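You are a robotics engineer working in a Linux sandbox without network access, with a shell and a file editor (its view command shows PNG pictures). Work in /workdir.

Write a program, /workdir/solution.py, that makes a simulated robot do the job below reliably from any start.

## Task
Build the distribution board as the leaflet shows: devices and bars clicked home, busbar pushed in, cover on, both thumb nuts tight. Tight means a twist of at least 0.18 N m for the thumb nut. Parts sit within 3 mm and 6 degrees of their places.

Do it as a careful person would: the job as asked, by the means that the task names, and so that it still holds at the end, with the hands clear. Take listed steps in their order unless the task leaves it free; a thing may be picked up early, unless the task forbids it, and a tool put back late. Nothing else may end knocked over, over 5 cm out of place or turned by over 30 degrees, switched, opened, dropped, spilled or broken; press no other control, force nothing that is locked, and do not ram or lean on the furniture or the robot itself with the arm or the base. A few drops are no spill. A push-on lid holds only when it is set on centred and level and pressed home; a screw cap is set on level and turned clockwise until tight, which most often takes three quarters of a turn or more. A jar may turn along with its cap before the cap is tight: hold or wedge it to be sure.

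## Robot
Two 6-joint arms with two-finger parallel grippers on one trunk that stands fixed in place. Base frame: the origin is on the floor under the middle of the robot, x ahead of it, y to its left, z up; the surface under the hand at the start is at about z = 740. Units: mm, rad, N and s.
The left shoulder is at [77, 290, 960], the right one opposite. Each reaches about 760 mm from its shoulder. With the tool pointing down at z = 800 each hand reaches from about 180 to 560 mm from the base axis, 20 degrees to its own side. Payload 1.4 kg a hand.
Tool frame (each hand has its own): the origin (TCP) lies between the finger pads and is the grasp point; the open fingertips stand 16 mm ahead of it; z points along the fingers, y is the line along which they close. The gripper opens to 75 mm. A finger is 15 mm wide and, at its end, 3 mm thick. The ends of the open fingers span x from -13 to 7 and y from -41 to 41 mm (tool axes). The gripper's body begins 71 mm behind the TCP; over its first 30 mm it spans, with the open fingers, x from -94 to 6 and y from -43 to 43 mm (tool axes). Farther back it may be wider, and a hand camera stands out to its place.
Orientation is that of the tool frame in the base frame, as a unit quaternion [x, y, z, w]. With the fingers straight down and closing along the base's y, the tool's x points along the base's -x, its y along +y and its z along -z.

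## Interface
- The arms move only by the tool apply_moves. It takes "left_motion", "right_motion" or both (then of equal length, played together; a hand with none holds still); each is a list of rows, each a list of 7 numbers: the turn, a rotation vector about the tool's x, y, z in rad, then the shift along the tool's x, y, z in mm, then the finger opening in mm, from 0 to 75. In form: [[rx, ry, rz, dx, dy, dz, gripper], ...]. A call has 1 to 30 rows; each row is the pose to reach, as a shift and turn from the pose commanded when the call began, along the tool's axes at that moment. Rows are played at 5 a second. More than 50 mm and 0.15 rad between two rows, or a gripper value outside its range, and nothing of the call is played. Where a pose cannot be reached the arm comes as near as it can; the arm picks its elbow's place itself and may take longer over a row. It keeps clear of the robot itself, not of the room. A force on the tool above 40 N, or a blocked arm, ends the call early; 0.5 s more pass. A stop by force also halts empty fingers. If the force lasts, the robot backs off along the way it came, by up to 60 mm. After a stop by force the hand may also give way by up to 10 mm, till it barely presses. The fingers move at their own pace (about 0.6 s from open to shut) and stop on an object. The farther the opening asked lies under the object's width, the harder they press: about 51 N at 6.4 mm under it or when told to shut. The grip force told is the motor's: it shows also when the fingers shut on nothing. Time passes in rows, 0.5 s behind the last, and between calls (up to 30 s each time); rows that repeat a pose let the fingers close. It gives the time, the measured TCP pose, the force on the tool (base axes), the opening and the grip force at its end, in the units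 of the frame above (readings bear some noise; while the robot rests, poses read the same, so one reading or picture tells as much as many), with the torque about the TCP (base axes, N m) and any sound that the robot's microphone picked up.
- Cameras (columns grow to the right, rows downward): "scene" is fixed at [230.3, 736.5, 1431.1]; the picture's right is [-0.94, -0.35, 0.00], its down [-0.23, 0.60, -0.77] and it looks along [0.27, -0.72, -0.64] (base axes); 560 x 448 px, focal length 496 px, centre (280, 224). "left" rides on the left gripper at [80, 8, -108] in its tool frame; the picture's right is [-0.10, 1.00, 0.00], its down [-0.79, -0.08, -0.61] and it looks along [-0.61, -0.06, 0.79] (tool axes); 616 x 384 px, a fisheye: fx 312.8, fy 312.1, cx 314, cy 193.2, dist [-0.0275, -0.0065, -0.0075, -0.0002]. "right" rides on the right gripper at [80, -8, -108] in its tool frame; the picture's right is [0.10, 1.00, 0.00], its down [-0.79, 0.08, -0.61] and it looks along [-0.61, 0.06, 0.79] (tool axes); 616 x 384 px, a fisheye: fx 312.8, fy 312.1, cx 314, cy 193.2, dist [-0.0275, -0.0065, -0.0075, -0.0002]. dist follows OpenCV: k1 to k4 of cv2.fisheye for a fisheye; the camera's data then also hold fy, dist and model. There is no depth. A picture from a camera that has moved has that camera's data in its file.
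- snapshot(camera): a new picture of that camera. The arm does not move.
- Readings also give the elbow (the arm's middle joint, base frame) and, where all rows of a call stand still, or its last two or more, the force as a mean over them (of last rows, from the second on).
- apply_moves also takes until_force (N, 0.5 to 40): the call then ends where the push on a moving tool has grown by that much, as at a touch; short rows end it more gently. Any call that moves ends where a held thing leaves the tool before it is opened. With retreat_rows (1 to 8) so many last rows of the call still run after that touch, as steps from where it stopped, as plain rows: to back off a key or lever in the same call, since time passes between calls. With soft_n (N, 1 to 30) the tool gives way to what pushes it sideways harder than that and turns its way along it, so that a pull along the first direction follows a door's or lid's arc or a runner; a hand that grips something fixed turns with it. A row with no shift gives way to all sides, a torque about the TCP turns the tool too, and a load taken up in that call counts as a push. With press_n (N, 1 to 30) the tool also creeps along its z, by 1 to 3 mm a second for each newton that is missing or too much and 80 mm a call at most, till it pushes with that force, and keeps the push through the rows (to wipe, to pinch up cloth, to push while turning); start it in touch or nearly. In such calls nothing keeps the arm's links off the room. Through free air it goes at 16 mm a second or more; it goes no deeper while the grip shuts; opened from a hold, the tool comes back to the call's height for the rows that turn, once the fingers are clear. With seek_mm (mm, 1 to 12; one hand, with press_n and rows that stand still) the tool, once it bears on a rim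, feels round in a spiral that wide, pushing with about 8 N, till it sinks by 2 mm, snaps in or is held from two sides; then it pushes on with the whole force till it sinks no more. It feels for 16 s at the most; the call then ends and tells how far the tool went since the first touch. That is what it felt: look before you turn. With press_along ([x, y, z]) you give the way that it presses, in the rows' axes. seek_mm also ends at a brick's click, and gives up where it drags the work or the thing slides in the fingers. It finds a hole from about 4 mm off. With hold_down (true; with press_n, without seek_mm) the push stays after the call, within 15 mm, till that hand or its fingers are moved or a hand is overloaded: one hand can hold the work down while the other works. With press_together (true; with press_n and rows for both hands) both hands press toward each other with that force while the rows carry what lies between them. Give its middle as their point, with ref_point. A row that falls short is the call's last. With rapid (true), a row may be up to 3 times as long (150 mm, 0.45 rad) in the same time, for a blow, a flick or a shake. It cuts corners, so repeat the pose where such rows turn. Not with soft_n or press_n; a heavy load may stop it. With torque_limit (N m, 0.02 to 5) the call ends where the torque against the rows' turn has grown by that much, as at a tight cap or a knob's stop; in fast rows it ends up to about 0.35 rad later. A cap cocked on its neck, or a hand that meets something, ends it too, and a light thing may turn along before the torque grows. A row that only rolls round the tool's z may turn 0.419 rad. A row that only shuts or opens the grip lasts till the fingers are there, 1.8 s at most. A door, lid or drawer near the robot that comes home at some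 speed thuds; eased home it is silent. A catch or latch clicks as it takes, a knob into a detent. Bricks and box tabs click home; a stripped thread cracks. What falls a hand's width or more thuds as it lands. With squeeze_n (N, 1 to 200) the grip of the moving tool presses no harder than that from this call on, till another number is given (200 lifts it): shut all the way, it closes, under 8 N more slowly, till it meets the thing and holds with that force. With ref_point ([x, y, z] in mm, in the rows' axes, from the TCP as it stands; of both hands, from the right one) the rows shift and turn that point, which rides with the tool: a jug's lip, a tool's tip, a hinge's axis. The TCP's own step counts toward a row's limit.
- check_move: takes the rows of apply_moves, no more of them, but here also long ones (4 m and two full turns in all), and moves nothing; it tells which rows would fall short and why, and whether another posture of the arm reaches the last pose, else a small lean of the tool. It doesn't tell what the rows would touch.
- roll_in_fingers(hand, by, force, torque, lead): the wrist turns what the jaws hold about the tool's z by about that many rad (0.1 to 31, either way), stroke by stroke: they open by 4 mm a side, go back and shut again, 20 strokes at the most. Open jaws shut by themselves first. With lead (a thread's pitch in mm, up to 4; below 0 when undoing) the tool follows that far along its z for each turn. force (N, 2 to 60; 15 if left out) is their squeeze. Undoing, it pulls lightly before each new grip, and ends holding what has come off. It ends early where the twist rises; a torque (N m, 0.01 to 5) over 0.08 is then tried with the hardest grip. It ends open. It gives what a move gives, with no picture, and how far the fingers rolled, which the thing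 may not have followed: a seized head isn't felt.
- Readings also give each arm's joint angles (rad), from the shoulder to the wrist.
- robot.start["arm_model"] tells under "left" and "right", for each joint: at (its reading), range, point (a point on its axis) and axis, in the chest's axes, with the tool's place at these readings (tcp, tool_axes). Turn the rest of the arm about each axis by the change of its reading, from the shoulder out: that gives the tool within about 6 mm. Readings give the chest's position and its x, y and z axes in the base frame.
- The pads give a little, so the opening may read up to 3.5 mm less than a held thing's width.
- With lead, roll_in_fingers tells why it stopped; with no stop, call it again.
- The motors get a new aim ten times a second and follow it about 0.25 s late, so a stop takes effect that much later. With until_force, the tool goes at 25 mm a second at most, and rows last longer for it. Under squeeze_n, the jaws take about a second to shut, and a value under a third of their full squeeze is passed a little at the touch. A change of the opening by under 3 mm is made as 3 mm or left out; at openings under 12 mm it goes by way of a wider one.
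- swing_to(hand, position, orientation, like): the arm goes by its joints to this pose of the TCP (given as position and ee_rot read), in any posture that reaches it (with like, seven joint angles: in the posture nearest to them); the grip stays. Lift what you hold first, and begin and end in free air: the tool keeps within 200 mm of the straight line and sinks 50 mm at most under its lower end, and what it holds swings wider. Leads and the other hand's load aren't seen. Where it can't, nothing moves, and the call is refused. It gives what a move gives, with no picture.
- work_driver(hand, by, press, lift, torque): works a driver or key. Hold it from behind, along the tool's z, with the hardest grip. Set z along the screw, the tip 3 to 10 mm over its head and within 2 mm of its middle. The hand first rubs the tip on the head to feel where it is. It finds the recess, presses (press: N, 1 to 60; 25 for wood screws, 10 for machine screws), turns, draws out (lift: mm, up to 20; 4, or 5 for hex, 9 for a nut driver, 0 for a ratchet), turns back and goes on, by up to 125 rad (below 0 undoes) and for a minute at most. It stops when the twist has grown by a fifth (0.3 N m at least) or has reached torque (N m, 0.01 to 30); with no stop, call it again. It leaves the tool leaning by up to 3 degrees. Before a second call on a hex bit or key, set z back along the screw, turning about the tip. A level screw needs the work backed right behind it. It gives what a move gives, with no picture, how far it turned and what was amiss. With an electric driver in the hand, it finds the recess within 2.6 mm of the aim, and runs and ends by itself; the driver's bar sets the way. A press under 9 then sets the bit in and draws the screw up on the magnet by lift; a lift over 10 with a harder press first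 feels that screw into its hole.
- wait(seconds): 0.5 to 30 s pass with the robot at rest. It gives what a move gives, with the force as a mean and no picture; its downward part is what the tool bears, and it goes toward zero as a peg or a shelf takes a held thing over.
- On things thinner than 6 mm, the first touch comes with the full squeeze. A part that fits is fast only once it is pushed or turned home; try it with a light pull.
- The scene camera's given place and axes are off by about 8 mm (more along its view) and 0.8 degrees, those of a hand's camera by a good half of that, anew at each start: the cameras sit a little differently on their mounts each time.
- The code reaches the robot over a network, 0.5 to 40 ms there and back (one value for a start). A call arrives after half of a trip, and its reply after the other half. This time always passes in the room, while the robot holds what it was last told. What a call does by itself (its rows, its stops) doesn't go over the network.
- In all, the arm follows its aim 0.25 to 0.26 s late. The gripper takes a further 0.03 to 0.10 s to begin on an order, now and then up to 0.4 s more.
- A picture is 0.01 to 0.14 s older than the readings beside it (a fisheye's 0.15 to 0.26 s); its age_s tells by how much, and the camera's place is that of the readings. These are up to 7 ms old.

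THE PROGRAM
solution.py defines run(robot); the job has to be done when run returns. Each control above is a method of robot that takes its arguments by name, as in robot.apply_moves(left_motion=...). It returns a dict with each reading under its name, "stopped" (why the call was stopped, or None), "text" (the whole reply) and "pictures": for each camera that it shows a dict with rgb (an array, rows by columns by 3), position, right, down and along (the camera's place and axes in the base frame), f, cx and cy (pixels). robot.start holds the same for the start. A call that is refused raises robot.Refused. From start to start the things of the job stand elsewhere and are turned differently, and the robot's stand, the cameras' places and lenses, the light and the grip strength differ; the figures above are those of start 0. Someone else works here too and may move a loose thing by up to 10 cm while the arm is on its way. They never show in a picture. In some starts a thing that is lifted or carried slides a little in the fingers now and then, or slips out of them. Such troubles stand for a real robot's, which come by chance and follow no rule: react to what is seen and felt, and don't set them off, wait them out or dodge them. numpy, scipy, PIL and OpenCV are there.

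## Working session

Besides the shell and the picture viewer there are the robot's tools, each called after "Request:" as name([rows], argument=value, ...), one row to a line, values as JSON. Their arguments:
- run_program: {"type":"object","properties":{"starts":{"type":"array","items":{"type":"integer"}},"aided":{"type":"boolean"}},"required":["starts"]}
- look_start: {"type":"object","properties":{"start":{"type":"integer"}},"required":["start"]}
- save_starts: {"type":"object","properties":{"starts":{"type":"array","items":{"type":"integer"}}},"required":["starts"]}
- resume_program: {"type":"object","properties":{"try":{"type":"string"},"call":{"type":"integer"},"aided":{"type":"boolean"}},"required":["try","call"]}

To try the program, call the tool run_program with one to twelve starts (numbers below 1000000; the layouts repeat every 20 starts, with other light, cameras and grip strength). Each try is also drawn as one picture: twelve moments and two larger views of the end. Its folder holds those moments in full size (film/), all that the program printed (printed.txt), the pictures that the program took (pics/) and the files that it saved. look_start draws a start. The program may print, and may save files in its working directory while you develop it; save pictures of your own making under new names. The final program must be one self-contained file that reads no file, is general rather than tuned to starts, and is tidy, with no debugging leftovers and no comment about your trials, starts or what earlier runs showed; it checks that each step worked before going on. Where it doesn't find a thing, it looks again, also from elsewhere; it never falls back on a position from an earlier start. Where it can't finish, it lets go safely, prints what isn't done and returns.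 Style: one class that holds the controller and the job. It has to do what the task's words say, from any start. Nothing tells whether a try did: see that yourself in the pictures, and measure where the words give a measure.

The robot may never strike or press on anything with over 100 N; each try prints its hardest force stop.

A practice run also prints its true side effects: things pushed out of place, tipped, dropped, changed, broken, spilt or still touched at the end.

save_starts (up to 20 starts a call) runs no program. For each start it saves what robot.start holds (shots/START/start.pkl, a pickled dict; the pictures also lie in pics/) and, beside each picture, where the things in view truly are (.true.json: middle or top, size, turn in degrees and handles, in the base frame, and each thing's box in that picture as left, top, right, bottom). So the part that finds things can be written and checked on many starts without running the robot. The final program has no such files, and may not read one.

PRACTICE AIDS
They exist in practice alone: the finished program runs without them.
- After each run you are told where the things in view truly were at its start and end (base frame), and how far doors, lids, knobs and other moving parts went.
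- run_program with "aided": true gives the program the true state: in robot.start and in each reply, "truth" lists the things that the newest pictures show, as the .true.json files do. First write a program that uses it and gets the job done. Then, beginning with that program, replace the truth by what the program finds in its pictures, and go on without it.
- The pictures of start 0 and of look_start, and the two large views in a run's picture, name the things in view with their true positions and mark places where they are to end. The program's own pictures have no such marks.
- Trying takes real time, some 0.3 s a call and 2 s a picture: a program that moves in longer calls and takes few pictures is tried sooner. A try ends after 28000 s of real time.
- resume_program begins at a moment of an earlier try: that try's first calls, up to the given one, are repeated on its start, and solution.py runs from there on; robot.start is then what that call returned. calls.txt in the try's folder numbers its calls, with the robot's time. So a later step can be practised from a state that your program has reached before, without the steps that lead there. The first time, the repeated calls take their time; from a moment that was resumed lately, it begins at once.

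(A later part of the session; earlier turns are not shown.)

```bash
cd /workdir && cat src/m_job.py
```

```text
# ---------------------------------------------------------------- the controller

DOWN = turn(Y, 180)
HOVER = 45.0  # how far the fingers stand back from a grip for the last look
SPARE = 10.0  # how much wider than a part the fingers open
SKEWS = (0, -12, 12, -24, 24)  # degrees by which closing fingers may turn a part that is hard to reach
REGRIP = 6.0  # the cost of setting a part down and taking it anew


def aimed_cameras(target, direction, distance, spins):
    """Camera poses, at several spins, that look along a direction and show a target clear of the shut fingers."""
    ahead = unit(np.asarray(direction, float))
    across = unit(np.cross(ahead, Y if abs(ahead[1]) < 0.9 else X))
    sight = frame(np.c_[across, np.cross(ahead, across), ahead], target - distance * ahead)
    return np.array([sight @ turn(Z, spin) @ turn(X, -19) for spin in spins])


def skewed(tools, degrees):
    """Tool poses turned about the upright through their pads."""
    turned = turn(Z, degrees) @ tools
    turned[..., :3, 3] += ((tools - turned) @ np.r_[PAD, 1])[..., :3]
    return turned


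def grounded(sort, pose):
    """The nearest pose in which a part rests on the table."""
    stance = max(sort.stances, key=lambda candidate: candidate[2, :3] @ pose[2, :3])
    spin = pose[:3, :3] @ stance[:3, :3].T
    rested = turn(Z, np.degrees(np.arctan2(spin[1, 0] - spin[0, 1], spin[0, 0] + spin[1, 1]))) @ stance
    return shift(*(carry(pose, sort.middle) - carry(rested, sort.middle))[:2], TABLE_TOP) @ rested


def middle_of(part):
    return carry(part.pose, part.sort.middle)


class BoardBuilder:
    """Drives the two arms and builds the distribution board."""

    def __init__(self, robot):
        self.robot = robot
        self.reading = robot.start
        self.arms = [self.new_arm("right", -1), self.new_arm("left", 1)]
        self.board = shift(500, -50, TABLE_TOP + PLATE) @ turn(Z, -90)
        self.leaflet = (shape(box("white", (0, 150), 260, (0, 330)), spacing=500), shift(670, -70, TABLE_TOP) @ turn(Y, 25))
        self.loose = []
        self.mounted = []

    def new_arm(self, name, side):
        start = self.robot.start
        picture = start["pictures"][name]
        arm = Record(name=name, side=side, errors=np.zeros(len(ERROR_SPREAD)), sightings=[], held=None, grip=np.eye(4),
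                     chain=chain_of(start["arm_model"][name], np.array(start["chest position"])), trim=np.zeros(6),
                     opening=start[name + "_width"], lens=lens_of(picture), adrift=False, parked=False)
        arm.aim = self.read_pose(arm)
        axes = np.transpose([picture[key] for key in ("right", "down", "along")])
        arm.mount = inverse(arm.aim) @ frame(axes, picture["position"])
        arm.balls = hand_balls(arm.mount[:3, 3])
        return arm

    # ---- readings

    def read(self, arm, what):
        return np.array(self.reading[f"{arm.name}_{what}"], float)

    def read_pose(self, arm):
        return frame(Rotation.from_quat(self.read(arm, "ee_rot")).as_matrix(), self.read(arm, "position"))

    def angles(self, arm):
        return angles_of(arm.chain, self.read_pose(arm))

    def tool(self, arm):
        return true_pose(arm.chain, arm.errors, self.angles(arm))

    def pose(self, arm):
        """The pose of the held part, or else of the tool."""
        return self.tool(arm) @ inverse(arm.grip)

    def posture(self, arm, pose):
        """The motor angles that give the held part, or else the tool, a pose."""
        return motor_angles(arm.chain, arm.errors, pose @ arm.grip)

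    # ---- moving

    def play(self, arm, path, opening=None, **options):
        """Plays rows of motor angles; tells whether they all ran."""
        arm.opening = arm.opening if opening is None else opening
        poses = tool_pose(arm.chain, np.array(path))
        for first in range(0, len(poses), 24):
            steps = untwist(inverse(arm.aim) @ poses[first:first + 24])
            rows = np.c_[steps[:, 3:], steps[:, :3], np.full(len(steps), arm.opening)].tolist()
            self.reading = self.robot.apply_moves(**{arm.name + "_motion": rows}, **options)
            arm.aim = poses[first:first + 24][-1]
            self.log_move(arm, rows, options)  # dev
            if self.reading["stopped"] or "out of reach" in self.reading["text"]:
                arm.aim, arm.adrift = self.read_pose(arm), True
                return False
        return True

    def hold(self, arm, rows=1, opening=None):
        return self.play(arm, [angles_of(arm.chain, arm.aim)] * rows, opening)

    def rows_along(self, arm, postures, step):
        """Spaces rows along a list of postures so that the tool goes about a step per row."""
        poses = tool_pose(arm.chain, postures)
        moves = untwist(inverse(poses[:-1]) @ poses[1:])
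        effort = np.maximum(np.linalg.norm(moves[:, :3], axis=1), 340 * np.linalg.norm(moves[:, 3:], axis=1)) / step
        total = np.r_[0, np.cumsum(effort + 1e-6)]
        marks = np.linspace(0, total[-1], int(total[-1]) + 2)[1:]
        return np.stack([np.interp(marks, total, column) for column in postures.T], 1)

    def aim_at(self, arm, angles, step=12.0, **options):
        return self.play(arm, self.rows_along(arm, np.linspace(angles_of(arm.chain, arm.aim), angles, 9), step), **options)

    def glide(self, arm, pose, step=12.0, **options):
        """Moves a short way, keeping the correction that the last settling found."""
        return self.aim_at(arm, self.posture(arm, pose) + arm.trim, step, **options)

    def settle(self, arm, pose, tolerance=0.7, tries=7):
        """Moves a short way through free air, and corrects the aim till the joints' friction is overcome."""
        for _ in range(tries):
            if not self.glide(arm, pose):
                return False
            miss = self.pose(arm)[:3, 3] - pose[:3, 3]
            self.log("settle", miss, untwist(inverse(pose) @ self.pose(arm))[3:] * 57.3)  # dev
            if np.linalg.norm(miss * (1, 1, 0.6)) < tolerance:
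                break
            arm.trim = np.clip(arm.trim + 0.7 * (self.posture(arm, pose) - self.angles(arm)), -0.04, 0.04)
        return np.linalg.norm(miss) < 4

    def push(self, arm, pose, force, point=(0, 0, 0)):
        """Aims for a pose, and so far beyond it that a point of what is carried exerts a force there."""
        angles = self.posture(arm, pose)
        beyond = aim_beyond(arm.chain, arm.errors, angles, carry(inverse(arm.grip), point), np.asarray(force, float))
        return self.aim_at(arm, angles + arm.trim + beyond, 20.0)

    def furniture(self):
        return [(TABLE, np.eye(4)), (TRUNK, np.eye(4)), self.leaflet]

    def fixtures(self, mounted=None):
        return [(BOARD, self.board)] + [(part.sort.form, self.board @ part.seat) for part in mounted or self.mounted]

    def things(self, without=None, mounted=None):
        return self.fixtures(mounted) + [(part.sort.form, part.pose) for part in self.loose if part is not without]

    def obstacles(self, without=None, mounted=None):
        return solids_of(self.furniture() + self.things(without, mounted))

    def gap(self, arm, angles, solids, balls):
        """The clearance of the arm, with balls that ride on its tool, at some motor angles."""
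        return min(clearance(solids, carry_balls(true_pose(arm.chain, arm.errors, angles), balls)),
                   clearance(solids, arm_balls(arm.chain, angles + arm.errors[:6])))

    def travel(self, arm, goal, opening=None):
        """Moves to a posture, rising over what is in the way and slowly where it is tight."""
        for other in self.arms:
            if other is not arm and not other.parked and arm.parked:
                self.park(other)
        if arm.adrift:
            arm.aim, arm.adrift = self.read_pose(arm), False
        ends = [angles_of(arm.chain, arm.aim), goal]
        solids = self.obstacles()
        balls = [arm.balls] + [finger_balls(width)[::3] for width in (arm.opening, arm.opening if opening is None else opening)]
        if arm.held:
            points = carry(inverse(arm.grip), arm.held.sort.form.points[::4])
            balls.append(np.c_[points, 0 * points[:, 0]])
        balls = np.vstack(balls)
        least = [min(self.gap(arm, angles, solids, balls), 20) - 2 for angles in ends]
        heights = tool_pose(arm.chain, np.array(ends))[:, 2, 3]
        for rise in (0, 20, 45, 75, 110, 150, 200, 260):
            tops = [self.raised(arm, angles, heights.min() + rise - height) for angles, height in zip(ends, heights)]
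            legs = [self.rows_along(arm, np.linspace(*leg, 21), 14) for leg in (tops, (ends[0], tops[0]), (tops[1], goal))]
            room = []
            for leg, needed in zip(legs, [18, *least]):
                room.append(list(itertools.takewhile(lambda gap: gap > needed,
                                                     (self.gap(arm, angles, solids, balls) for angles in leg))))
                if len(room[-1]) < len(leg):
                    break
            else:
                steps = np.clip(2.4 * np.concatenate([room[1], room[0], room[2]]) - 10, 12, 42)
                path = self.rows_along(arm, np.vstack([ends[0], legs[1], legs[0], legs[2]]),
                                       ndimage.minimum_filter1d(steps, 3))
                arm.trim, arm.parked = np.zeros(6), False
                return self.play(arm, path, opening)
        self.log("NO ROUTE", least)  # dev
        return False

    def raised(self, arm, angles, rise):
        """A posture with the tool higher up, drawn in and turned as far as the joints demand."""
        if rise <= 0:
            return angles
        pose = shift(z=rise) @ tool_pose(arm.chain, angles)
        inward = unit((arm.chain.foot - pose[:3, 3]) * (1, 1, 0))
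        for drawn in range(0, 200, 5):
            higher = angles_of(arm.chain, shift(*drawn * inward) @ pose)
            if higher[2] > 0.35:
                break
        return np.clip(higher, arm.chain.limits[0] + 0.04, arm.chain.limits[1] - 0.04)

    def park(self, arm):
        arm.parked = self.travel(arm, motor_angles(arm.chain, arm.errors, shift(250, 470 * arm.side, 980) @ DOWN))

    # ---- looking

    def snap(self, arm):
        """Takes a picture with a hand's camera, once the arm has come to rest."""
        self.hold(arm)
        reply = self.robot.snapshot(camera=arm.name)
        opening = float(self.read(arm, "width"))
        view = Record(arm=arm, lens=arm.lens, opening=opening, angles=self.angles(arm), camera=self.tool(arm) @ arm.mount,
                      smooth=cv2.GaussianBlur(reply["pictures"][arm.name]["rgb"].astype(np.float32), (0, 0), 0.6),
                      clear=gripper_mask(arm.lens, arm.mount, opening))
        self.log_view(view, reply)  # dev
        return view

    def look_at(self, arm, target, direction, distance):
        """Takes a picture of a point from a direction, or returns None where the arm cannot."""
        tools = aimed_cameras(np.asarray(target, float), direction, distance, range(0, 360, 12)) @ inverse(arm.mount)
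        postures = motor_angles(arm.chain, arm.errors, tools)
        postures = postures[slack(arm.chain, postures) > 0.08]
        solids, balls = self.obstacles(), np.vstack([arm.balls, finger_balls(0)[::3]])
        for angles in sorted(postures, key=lambda posture: np.abs(posture - self.angles(arm)).max()):
            if self.gap(arm, angles, solids, balls) > 20 and self.travel(arm, angles, 0):
                return self.snap(arm)
        return None

    def sight_board(self, view):
        """Finds the board in a view and refines the arms' calibration with it."""
        arm, best = view.arm, Record(score=0)
        guesses = [self.board] if arm.sightings else []
        for attempt in range(10):
            if attempt == len(guesses):
                guesses += [view.camera @ turn(axis, degrees) @ inverse(view.camera) @ pose
                            for pose in rough_board_poses(view)[:2]
                            for axis, degrees in ((X, 0), (X, 1), (Y, 1), (X, -1), (Y, -1))]
            best = max(best, fit_pose([view], BOARD, guesses[attempt], (14, 10, 7, 5, 3, 2, 2)), key=lambda fit: fit.score)
            if best.score > 0.55:
                break
        self.log("board", arm.name, attempt, best.score, best.pose[:3, 3])  # dev
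        if best.score < 0.5:
            return False
        spread = np.linalg.inv(best.firm) + np.linalg.inv(firmness(np.eye(4), 0.7, 0.1))
        arm.sightings.append((view.angles, inverse(view.camera) @ best.pose, np.linalg.cholesky(np.linalg.inv(spread)).T))
        self.board = calibrate(self.arms, self.board)
        return True

    def calibrate_arm(self, arm):
        """Finds the camera's place on the hand and the errors of the arm's readings."""
        outlines = []
        for opening in (75, 0):
            self.travel(arm, motor_angles(arm.chain, arm.errors, shift(300, 400 * arm.side, 950) @ DOWN), opening)
            self.hold(arm, 3)
            outlines.append(self.snap(arm))
            outlines[-1].clear = np.ones_like(outlines[-1].clear)
        nominal = arm.mount  # dev
        arm.mount, score = fit_mount(outlines, arm.mount)
        self.log("mount", arm.name, score, untwist(inverse(nominal) @ arm.mount) * [1, 1, 1, 57, 57, 57])  # dev
        for x, y, distance in ((0.5, -0.3, 350), (0.9, -0.8, 300), (0.9, 0.1, 300), (0.2, 0.4, 290), (0, -0.4, 280),
                               (0.2, -1.0, 280)):
            view = self.look_at(arm, self.board[:3, 3], (x, y * arm.side, -1), distance)
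            if view:
                self.sight_board(view)

    # ---- planning how to take a part and where to put it

    def reach_costs(self, arm, tools):
        """The cost of taking up tool poses and of leaving them upward or backward."""
        room = [slack(arm.chain, motor_angles(arm.chain, arm.errors, pose))
                for pose in (tools, shift(z=30) @ tools, tools @ shift(z=-HOVER))]
        return penalty(np.min(room, 0), 0.05, 0.12)

    def room_cost(self, arm, tool, width, solids):
        """The cost of the nearness of other things to the hand and the arm at a grip."""
        fingers = clearance(solids, carry_balls(tool, np.vstack([finger_balls(width), finger_balls(min(width + SPARE, 75))])), 8)
        if fingers < 1:
            return np.inf
        body = self.gap(arm, motor_angles(arm.chain, arm.errors, tool), solids, arm.balls)
        return penalty(fingers, 1, 2) + penalty(body, 4, 8)

    def table_cost(self, tool, width):
        """Like room_cost, on a bare table."""
        fingers, body = ((balls[:, :3] @ tool[2, :3] - balls[:, 3]).min() + tool[2, 3] - TABLE_TOP
                         for balls in (finger_balls(width), self.arms[0].balls))
        return penalty(min(fingers, 8), 1, 2) + penalty(min(body, 25), 4, 8)

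    def grip_costs(self, sort, pose, solids, skew=0):
        """For each arm and each grip, the cost of holding a part so at a pose."""
        sort.grips = sort.grips or grips_of(sort)
        tools = skewed(pose @ sort.grips.poses, skew)
        costs = np.array([self.reach_costs(arm, tools) for arm in self.arms])
        costs[:, (tools[:, 2, 2] > -0.4) | (np.abs(tools[:, 2, 1]) > 0.3)] = np.inf
        for side, number in np.argwhere(np.isfinite(costs)):
            costs[side, number] += self.room_cost(self.arms[side], tools[number], sort.grips.widths[number], solids)
        return costs

    def free_places(self, part, shunned):
        """Poses on the table, well clear of all else, in which a part may be set down, and the rough cost of each grip there."""
        sort, grips = part.sort, part.sort.grips
        radius = np.linalg.norm(sort.form.high - sort.form.low) / 2
        spots = np.array(list(itertools.product(range(280, 620, 20), range(-500, 501, 20), [TABLE_TOP + 4])), float)
        room = gaps(solids_of([self.leaflet] + self.things(without=part)), spots).min(1)
        for other in shunned:
            room = np.minimum(room, np.linalg.norm(spots - middle_of(other), axis=1) - 100)
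        merit = np.where(room > radius + 12, np.minimum(room - radius, 70) - 0.06 * np.abs(spots[:, 1]), -np.inf)
        chosen = []
        while np.isfinite(merit.max()) and len(chosen) < 14:
            chosen.append(spots[merit.argmax()])
            merit[np.linalg.norm(spots - chosen[-1], axis=1) < 75] = -np.inf
        sites = np.array([shift(x, y, TABLE_TOP) @ turn(Z, yaw) for x, y, _ in chosen for yaw in range(0, 360, 20)])
        places, costs = [], []
        for stance in sort.stances:
            if chosen and (stance[2, 2] > 0.9 or stance[2, :3] @ part.pose[2, :3] > 0.9):
                stance = shift(*-carry(stance, sort.middle)[:2]) @ stance
                bare = np.array([self.table_cost(sites[0] @ stance @ pose, width) for pose, width in zip(grips.poses, grips.widths)])
                axes = (stance @ grips.poses)[:, 2]
                usable = np.isfinite(bare) & (axes[:, 2] < -0.4) & (np.abs(axes[:, 1]) < 0.3)
                tools = sites[:, None] @ (stance @ grips.poses[usable] @ shift(z=-15))
                places.append(sites @ stance)
                costs.append(np.full((len(sites), 2, len(bare)), np.inf))
                for side, arm in enumerate(self.arms):
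                    room = slack(arm.chain, angles_of(arm.chain, tools) - arm.errors[:6])
                    costs[-1][:, side, usable] = penalty(room, 0.15, 0.2) + bare[usable]
        return (np.concatenate(places), np.concatenate(costs)) if chosen else ([], [])

    def plan(self, part, seat, aside=False, shunned=()):
        """The next move that brings a part toward its seat: an arm, a grip and maybe a place to set it down on the way."""
        sort, solids = part.sort, self.obstacles(without=part)
        firsts = [self.grip_costs(sort, part.pose, solids)]
        if firsts[0].min() > 3:
            firsts += [self.grip_costs(sort, part.pose, solids, skew) + (skew / 10) ** 2 + np.where(sort.grips.widths > 46, np.inf, 0)
                       for skew in SKEWS[1:]]
        first = np.min(firsts, 0) + sort.grips.costs
        grips, twins = sort.grips, [seat @ twin for twin in sort.twins]
        lasts = np.array([self.grip_costs(sort, self.board @ twin, self.obstacles(part, self.mounted_before(sort, seat)))
                          for twin in twins])
        last = lasts.min(0) + 2 * (1 + grips.poses[:, 2, 2])

        def move(costs, place=None):
            side, number = np.unravel_index(costs.argmin(), costs.shape)
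            return Record(arm=self.arms[side], grip=grips.poses[number], width=grips.widths[number], place=place,
                          seat=twins[lasts[:, side, number].argmin()], cost=costs.min(), taking=first[side, number],
                          skew=SKEWS[np.argmin([costs[side, number] for costs in firsts])])

        direct = move(first + last + (np.inf if aside else 0))
        if direct.cost <= first.min() + last.min() + REGRIP:
            return direct
        places, between = self.free_places(part, shunned)
        checked = set()
        for _ in range(300 if len(places) else 0):
            resting = (between + last + grips.costs).min((1, 2)) + REGRIP
            onward = np.minimum(last, (between + resting[:, None, None]).min(0)) + grips.costs
            totals = first + between + (between + onward).min((1, 2))[:, None, None] + REGRIP
            if totals.min() >= direct.cost:
                break
            chosen = np.unravel_index(totals.argmin(), totals.shape)
            spot = chosen[0]
            unchecked = {chosen, (spot, *np.unravel_index((between[spot] + onward).argmin(), first.shape))} - checked
            if not unchecked:
                return move(totals[spot], places[spot])
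            for _, side, number in unchecked:
                arm, tool = self.arms[side], places[spot] @ grips.poses[number]
                exact = self.reach_costs(arm, tool) + self.room_cost(arm, tool, grips.widths[number], solids)
                if exact > between[spot, side, number] + 1:
                    alike = (grips.poses[:, :3, :3] * grips.poses[number, :3, :3]).sum((1, 2)) > 2.95
                    between[spot, side, alike] = np.maximum(between[spot, side, alike], exact)
                between[spot, side, number] = exact
            checked |= unchecked
        return direct

    def mounted_before(self, sort, seat):
        """The parts that the board holds when it is a seat's turn."""
        count = [step[1] is seat for step in LEAFLET].index(True)
        return self.mounted + [Record(sort=sort, seat=seat) for sort, seat in LEAFLET[len(self.mounted):count]]

    def in_the_way(self, part):
        """The loose parts that must go for a part to be taken most easily."""
        costs = self.grip_costs(part.sort, part.pose, solids_of(self.furniture() + self.fixtures())) + part.sort.grips.costs
        near = [(other, solids_of([(other.sort.form, other.pose)])) for other in self.loose
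                if other is not part and np.linalg.norm(middle_of(other) - middle_of(part)) < 280]
        best = Record(cost=np.inf, parts=[])
        for side, number in np.transpose(np.unravel_index(costs.argsort(None), costs.shape)):
            if costs[side, number] >= best.cost:
                break
            tool, width = part.pose @ part.sort.grips.poses[number], part.sort.grips.widths[number]
            parts = [other for other, solids in near if self.room_cost(self.arms[side], tool, width, solids) > 2.5]
            best = min(best, Record(cost=costs[side, number] + 2 * REGRIP * len(parts), parts=parts), key=lambda way: way.cost)
        return best.parts

    # ---- handling parts

    def refit(self, part, views, reaches):
        """Fits a part that rests on the table to some views."""
        pose = grounded(part.sort, part.pose)
        firm = firmness(inverse(pose) @ shift(*carry(pose, part.sort.middle)), (15, 15, 1.0), (0.3, 0.3, 10))
        return fit_pose(views, part.sort.form, pose, reaches, self.things(without=part), firm, pose)

    def check_grip(self, view):
        """Finds how the part sits in the fingers."""
        arm = view.arm
        firm = firmness(arm.grip, (3, 0.4, 3), (0.7, 4, 0.7))
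        fit = fit_pose([view], arm.held.sort.form, self.pose(arm), (12, 8, 5, 3, 2), self.things(), firm, self.pose(arm))
        self.log("grip", fit.score, fit.count, untwist(inverse(arm.grip) @ inverse(fit.pose) @ self.tool(arm)) * [1, 1, 1, 57, 57, 57])  # dev
        arm.grip = inverse(fit.pose) @ self.tool(arm)
        return fit.score > 0.25

    def pick(self, part, move):
        """Takes a part from the table; tells whether it is held."""
        arm = move.arm
        tool = skewed(part.pose @ move.grip, move.skew)
        if not self.travel(arm, self.posture(arm, tool @ shift(z=-HOVER)), min(move.width + SPARE, 75)):
            return False
        fit = self.refit(part, [self.snap(arm)], (16, 12, 8, 5, 3, 2))
        self.log("refit", part.sort.name, fit.score, fit.count, fit.pose[:3, 3] - part.pose[:3, 3], apart(fit.pose, part.pose)[1])  # dev
        if fit.score < 0.25:
            part.unsure = True
            return False
        part.pose = fit.pose
        tool = skewed(part.pose @ move.grip, move.skew)
        self.settle(arm, tool @ shift(z=-22), 2.0)
        self.settle(arm, tool, 1.2, tries=3)
        off = untwist(inverse(tool) @ self.tool(arm))
        self.hold(arm, 2, 0)
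        self.hold(arm, 2)
        arm.held, arm.grip, arm.width = part, move.grip @ twist(off * (1, 0, 1, 0, 1, 0)), move.width
        self.loose = [other for other in self.loose if other is not part]
        self.glide(arm, shift(z=16) @ self.pose(arm))
        return self.holding(arm)

    def holding(self, arm):
        return -5 < self.read(arm, "width") - arm.width < 2

    def let_go(self, arm):
        """Eases off, opens the fingers and draws them back."""
        part, arm.held = arm.held, None
        part.pose, arm.grip = self.pose(arm), np.eye(4)
        self.aim_at(arm, self.angles(arm) + arm.trim, 25.0)
        tool = self.tool(arm)
        self.hold(arm, 2, min(arm.width + SPARE, 75))
        self.glide(arm, tool @ shift(z=-HOVER), 14.0)

    def set_down(self, arm, place):
        """Stands the held part on the table."""
        part = arm.held
        if not self.travel(arm, self.posture(arm, shift(z=18) @ place)):
            return False
        self.check_grip(self.snap(arm))
        self.settle(arm, shift(z=6) @ place, 2.0)
        self.push(arm, shift(z=-2) @ place, -3 * Z)
        self.log("down", untwist(inverse(place) @ self.pose(arm)) * [1, 1, 1, 57, 57, 57])  # dev
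        self.let_go(arm)
        part.pose = grounded(part.sort, part.pose)
        self.loose.append(part)
        return True
```

```bash
cd /workdir && cat dev/e4.py dev/hooks.py dev/truthpose.py dev/build.py dev/plantest.py
```

```text
import json
def from_truth(b,T):
    parts=parts_from_truth(T)
    for p in parts: p.pose=b.gauge@p.pose; p.unsure=False
    return parts
def seat_of(b,p): return [seat for sort,seat in LEAFLET[len(b.mounted):] if sort is p.sort][0]
def rel(b,arm,S): return untwist(inverse(S)@b.pose(arm))*[1,1,1,57,57,57]
def mount(b,arm,seat,nominal):
    part=arm.held; rail=abs(seat[1,3])<1 and seat[2,3]<10
    off=shift(6,0,14) if rail and len(b.mounted)!=2 else shift(6,0,14) if rail else shift(0,0,24 if part.sort is CARTRIDGE else 14)
    if not b.travel(arm,b.posture(arm,b.board@off@seat)): b.log('no way'); return False
    v=b.snap(arm); b.check_grip(v)
    others=[(p.sort.form,b.board@p.seat) for p in b.mounted]+[(part.sort.form,b.pose(arm))]+[(p.sort.form,p.pose) for p in b.loose]
    fit=fit_pose([v],BOARD,b.board,(8,5,3,2,2),others,firmness(np.eye(4),2,0.3),b.board); B=fit.pose
    b.log('local board',fit.score,fit.count,untwist(inverse(b.board@seat)@B@seat)*[1,1,1,57,57,57])
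    S=B@seat
    b.settle(arm,B@shift(0.3*rail,0,20 if part.sort is CARTRIDGE else 8)@seat,0.6)
    b.glide(arm,S,6.0); b.log('AT',rel(b,arm,S))
    for f in (4,9,14,20,26,32):
        b.push(arm,S,-f*Z); b.log('PUSH',f,rel(b,arm,S))
        if 'click' in b.reading['text']: break
    b.push(arm,S,0*Z); b.log('RELAX',rel(b,arm,S))
    b.push(arm,S,5*Z); b.log('PULL',rel(b,arm,S))
    b.push(arm,S,-3*Z); b.log('BACK',rel(b,arm,S))
    b.let_go(arm); v=b.snap(arm)
    others=[(p.sort.form,B@p.seat) for p in b.mounted]
    fb=fit_pose([v],BOARD,B,(8,5,3,2,2),others+[(part.sort.form,S)],firmness(np.eye(4),2,0.3),B)
    f=fit_pose([v],part.sort.form,fb.pose@seat,(8,5,3,2,2),[(p.sort.form,fb.pose@p.seat) for p in b.mounted]+[(BOARD,fb.pose)],firmness(np.eye(4),3,2),fb.pose@seat)
    b.log('SEATED',part.sort.name,f.score,untwist(inverse(fb.pose@seat)@f.pose)*[1,1,1,57,57,57])
    part.seat=nominal; b.mounted.append(part); return True
def advance(b,p,seat,aside=False,shunned=()):
    m=b.plan(p,seat,aside,shunned)
    if not m.taking<8 and len(shunned)<2:
        w=[o for o in b.in_the_way(p) if not any(o is s for s in shunned)]
        if w and advance(b,w[0],seat_of(b,w[0]),True,(*shunned,p)) is not None: return False
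    if not np.isfinite(m.cost): b.log('NONE',p.sort.name); return None
    lean=lambda P:np.degrees(np.arccos(-(P@m.grip)[2,2]))
    b.log('PLAN',p.sort.name,m.arm.name,m.cost,'w',m.width,'lean',lean(p.pose),lean(b.board@m.seat if m.place is None else m.place),'skew',m.skew,'seat' if m.place is None else m.place[:3,3])
    if not b.pick(p,m):
        b.log('PICK FAILED')
        if m.arm.held: b.let_go(m.arm); b.loose.append(p)
        new=[q for q in from_truth(b,b.truth) if q.sort is p.sort]
        if new: p.pose=min(new,key=lambda q:apart(q.pose,p.pose)[0]).pose
        return False
    if m.place is not None: b.set_down(m.arm,m.place); return False
    return mount(b,m.arm,m.seat,seat) or None
def run(robot):
    b=BoardBuilder(robot); T=robot.start['truth']; b.gauge=np.eye(4); b.loose=from_truth(b,T)
    key=[k for k in range(20) if json.load(open(f'/workdir/shots/{k}/pics/000_scene.true.json'))['things'][0]['centre']==T[0]['centre']][0]
    B=json.load(open('/workdir/tmp/boards.json'))[str(key)]; TB=shift(B[0],B[1],748)@turn(Z,B[2]); b.board=TB
    for arm in b.arms: b.park(arm)
    for arm in b.arms: b.calibrate_arm(arm)
    b.gauge=b.board@inverse(TB); b.loose=from_truth(b,T); b.log('gauge',b.board[:3,3]-TB[:3,3],apart(b.board,TB))
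    b.leaflet=(shape(box("white",(0,150),190,(0,330)),500),shift(b.board[0,3]+200,b.board[1,3],740)@turn(Y,25))
    for sort,seat in LEAFLET[:6]:
        p=[p for p in b.loose if p.sort is sort][0]
        for k in range(6):
            r=advance(b,p,seat)
            if r is not False: break
        if not r: b.log('GIVE UP'); break
    for arm in b.arms: b.park(arm)
import pickle, time, os
np.set_printoptions(precision=2,suppress=True,linewidth=220)
_LOG=open('log.txt','w',buffering=1); _N=[0]
def _log(self,*a): print('%.1f'%self.reading['clock'],*[('%.2f'%x if isinstance(x,float) else x) for x in a],file=_LOG)
def _log_move(self,arm,rows,options):
    r=self.reading; m=self.read_pose(arm); _N[0]+=1
    _log(self,'  #%d'%_N[0],arm.name[0],len(rows),'rows',m[:3,3].round(1),'err',(m[:3,3]-arm.aim[:3,3]).round(1),'F',self.read(arm,'ft_force'),'w',r[arm.name+'_width'],'g',r[arm.name+'_grasp_force'],options or '',(r['stopped'] or '')[:70],' | '.join(l[:200] for l in r['text'].split('\n') if not l.startswith(('left_','right_','chest','clock','stops so','right joints','left joints','stopped in'))))
_V=[0]
def _log_view(self,view,reply):
    _N[0]+=1; view.n=_V[0]; _V[0]+=1; a=view.arm
    self.truth=reply.get('truth')
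    pickle.dump(dict(hand=a.name,rgb=reply['pictures'][a.name]['rgb'],lens=a.lens,opening=view.opening,angles=view.angles,chain=a.chain,errors=a.errors,mount=a.mount,board=self.board,truth=reply.get('truth'),clock=self.reading['clock'],grip=a.grip,held=a.held and a.held.sort.name,loose=[(p.sort.name,p.pose) for p in self.loose],mounted=[(p.sort.name,p.seat) for p in self.mounted]),open('v%03d.pkl'%view.n,'wb'))
    _log(self,'  #%d'%_N[0],'view',view.n,a.name)
BoardBuilder.log=_log; BoardBuilder.log_move=_log_move; BoardBuilder.log_view=_log_view
SORTS={'comb busbar':BUSBAR,'board cover':COVER,'main switch':MAIN_SWITCH,'earth leakage breaker':LEAKAGE_BREAKER,'arrester socket':SOCKET,'end stop':END_STOP,'arrester cartridge':CARTRIDGE,'neutral bar':NEUTRAL_BAR,'earth bar':EARTH_BAR,'thumb nut':NUT}
def parts_from_truth(T):
    out=[]; br=iter((YELLOW,BLUE,GREEN,BLUE,BLACK,GREEN))
    for t in T:
        sort=next(br) if t['name']=='circuit breaker' else SORTS[t['name']]
        R=turn(Z,t['yaw'])
        if t['tilt']>45: R=R@turn(X,90) if 'bar' in t['name'] else R@(turn(Z,180) if (sort is MAIN_SWITCH or sort is LEAKAGE_BREAKER) else np.eye(4))@turn(Y,-90)
        W=shift(*t['centre'])@R@shift(*-sort.middle); W[2,3]+=740-carry(W,sort.form.corners)[...,2].min()
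        out.append(Record(sort=sort,pose=W))
    return out
import sys,glob,re
# build.py final | build.py dev [experiment.py]
src='\n\n\n'.join(open(f).read().strip('\n') for f in sorted(glob.glob('/workdir/src/[a-y]_*.py')))+'\n'
if sys.argv[1]=='final':
    src=''.join(l for l in src.splitlines(True) if not l.rstrip().endswith('# dev'))
else:
    src+='\n\n'+open('/workdir/dev/hooks.py').read()+''.join('\n'+open('/workdir/dev/'+f).read() for f in sys.argv[2:])
compile(src,'solution.py','exec'); open('/workdir/solution.py','w').write(src); print(len(src.splitlines()),'lines')
import time,sys
exec(open('/workdir/dev/lib.py').read()); exec(open('/workdir/dev/truthpose.py').read())
BoardBuilder.log=lambda *a:None
def seat_of(b,p): return [seat for sort,seat in LEAFLET[len(b.mounted):] if sort is p.sort][0]
def advance(b,p,seat,aside=False,shunned=()):
    m=b.plan(p,seat,aside,shunned)
    if not m.taking<8 and len(shunned)<2:
        w=[o for o in b.in_the_way(p) if not any(o is s for s in shunned)]
        if w:
            txt,ok=advance(b,w[0],seat_of(b,w[0]),True,(*shunned,p))
            if ok is not None: return ' {%s%s}'%(w[0].sort.name[:6],txt),False
    if not np.isfinite(m.cost): return ' NONE@%s'%middle_of(p)[:2].round(),None
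    lean=lambda P:np.degrees(np.arccos(-(P@m.grip)[2,2]))
    txt=' %s%.0f[%.0f>%.0f]'%(m.arm.name[0],m.cost,lean(p.pose),lean(b.board@m.seat if m.place is None else m.place))
    if m.skew: txt+='skew%d'%m.skew
    if m.place is not None: p.pose=m.place
    return txt,m.place is None
for s in map(int,sys.argv[1:]):
    st=pickle.load(open(f'/workdir/shots/{s}/start.pkl','rb')); b=BoardBuilder(Record(start=st))
    T=json.load(open(f'/workdir/shots/{s}/pics/000_scene.true.json'))['things']; b.loose=parts_from_truth(T)
    B=json.load(open('/workdir/tmp/boards.json'))[str(s)]; b.board=shift(B[0],B[1],748)@turn(Z,B[2])
    b.leaflet=(shape(box("white",(0,150),170,(0,330)),500),shift(B[0]+205,B[1],740)@turn(Y,25))
    out=[]; t=time.time()
    for p in list(b.loose):
        seat=seat_of(b,p)
        c=b.grip_costs(p.sort,p.pose,solids_of(b.furniture()+b.fixtures(b.mounted_before(p.sort,seat))))
        if c.min()>4:
            txt='EARLY %s %.0f'%(p.sort.name[:8],c.min())
            for k in range(3):
                old=p.pose; x,ok=advance(b,p,seat,True); txt+=x
                if ok is None or p.pose is not old: break
            out.append(txt)
    for sort,seat in LEAFLET:
        c=[p for p in b.loose if p.sort is sort]
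        if not c: continue
        p=c[0]; txt=sort.name[:5]+':'
        for k in range(6):
            x,ok=advance(b,p,seat); txt+=x
            if ok is not False: break
        b.loose=[q for q in b.loose if q is not p]; p.seat=seat; b.mounted.append(p); out.append(txt)
    print(s,'|'.join(out),'%.0fs'%(time.time()-t),flush=True)
```

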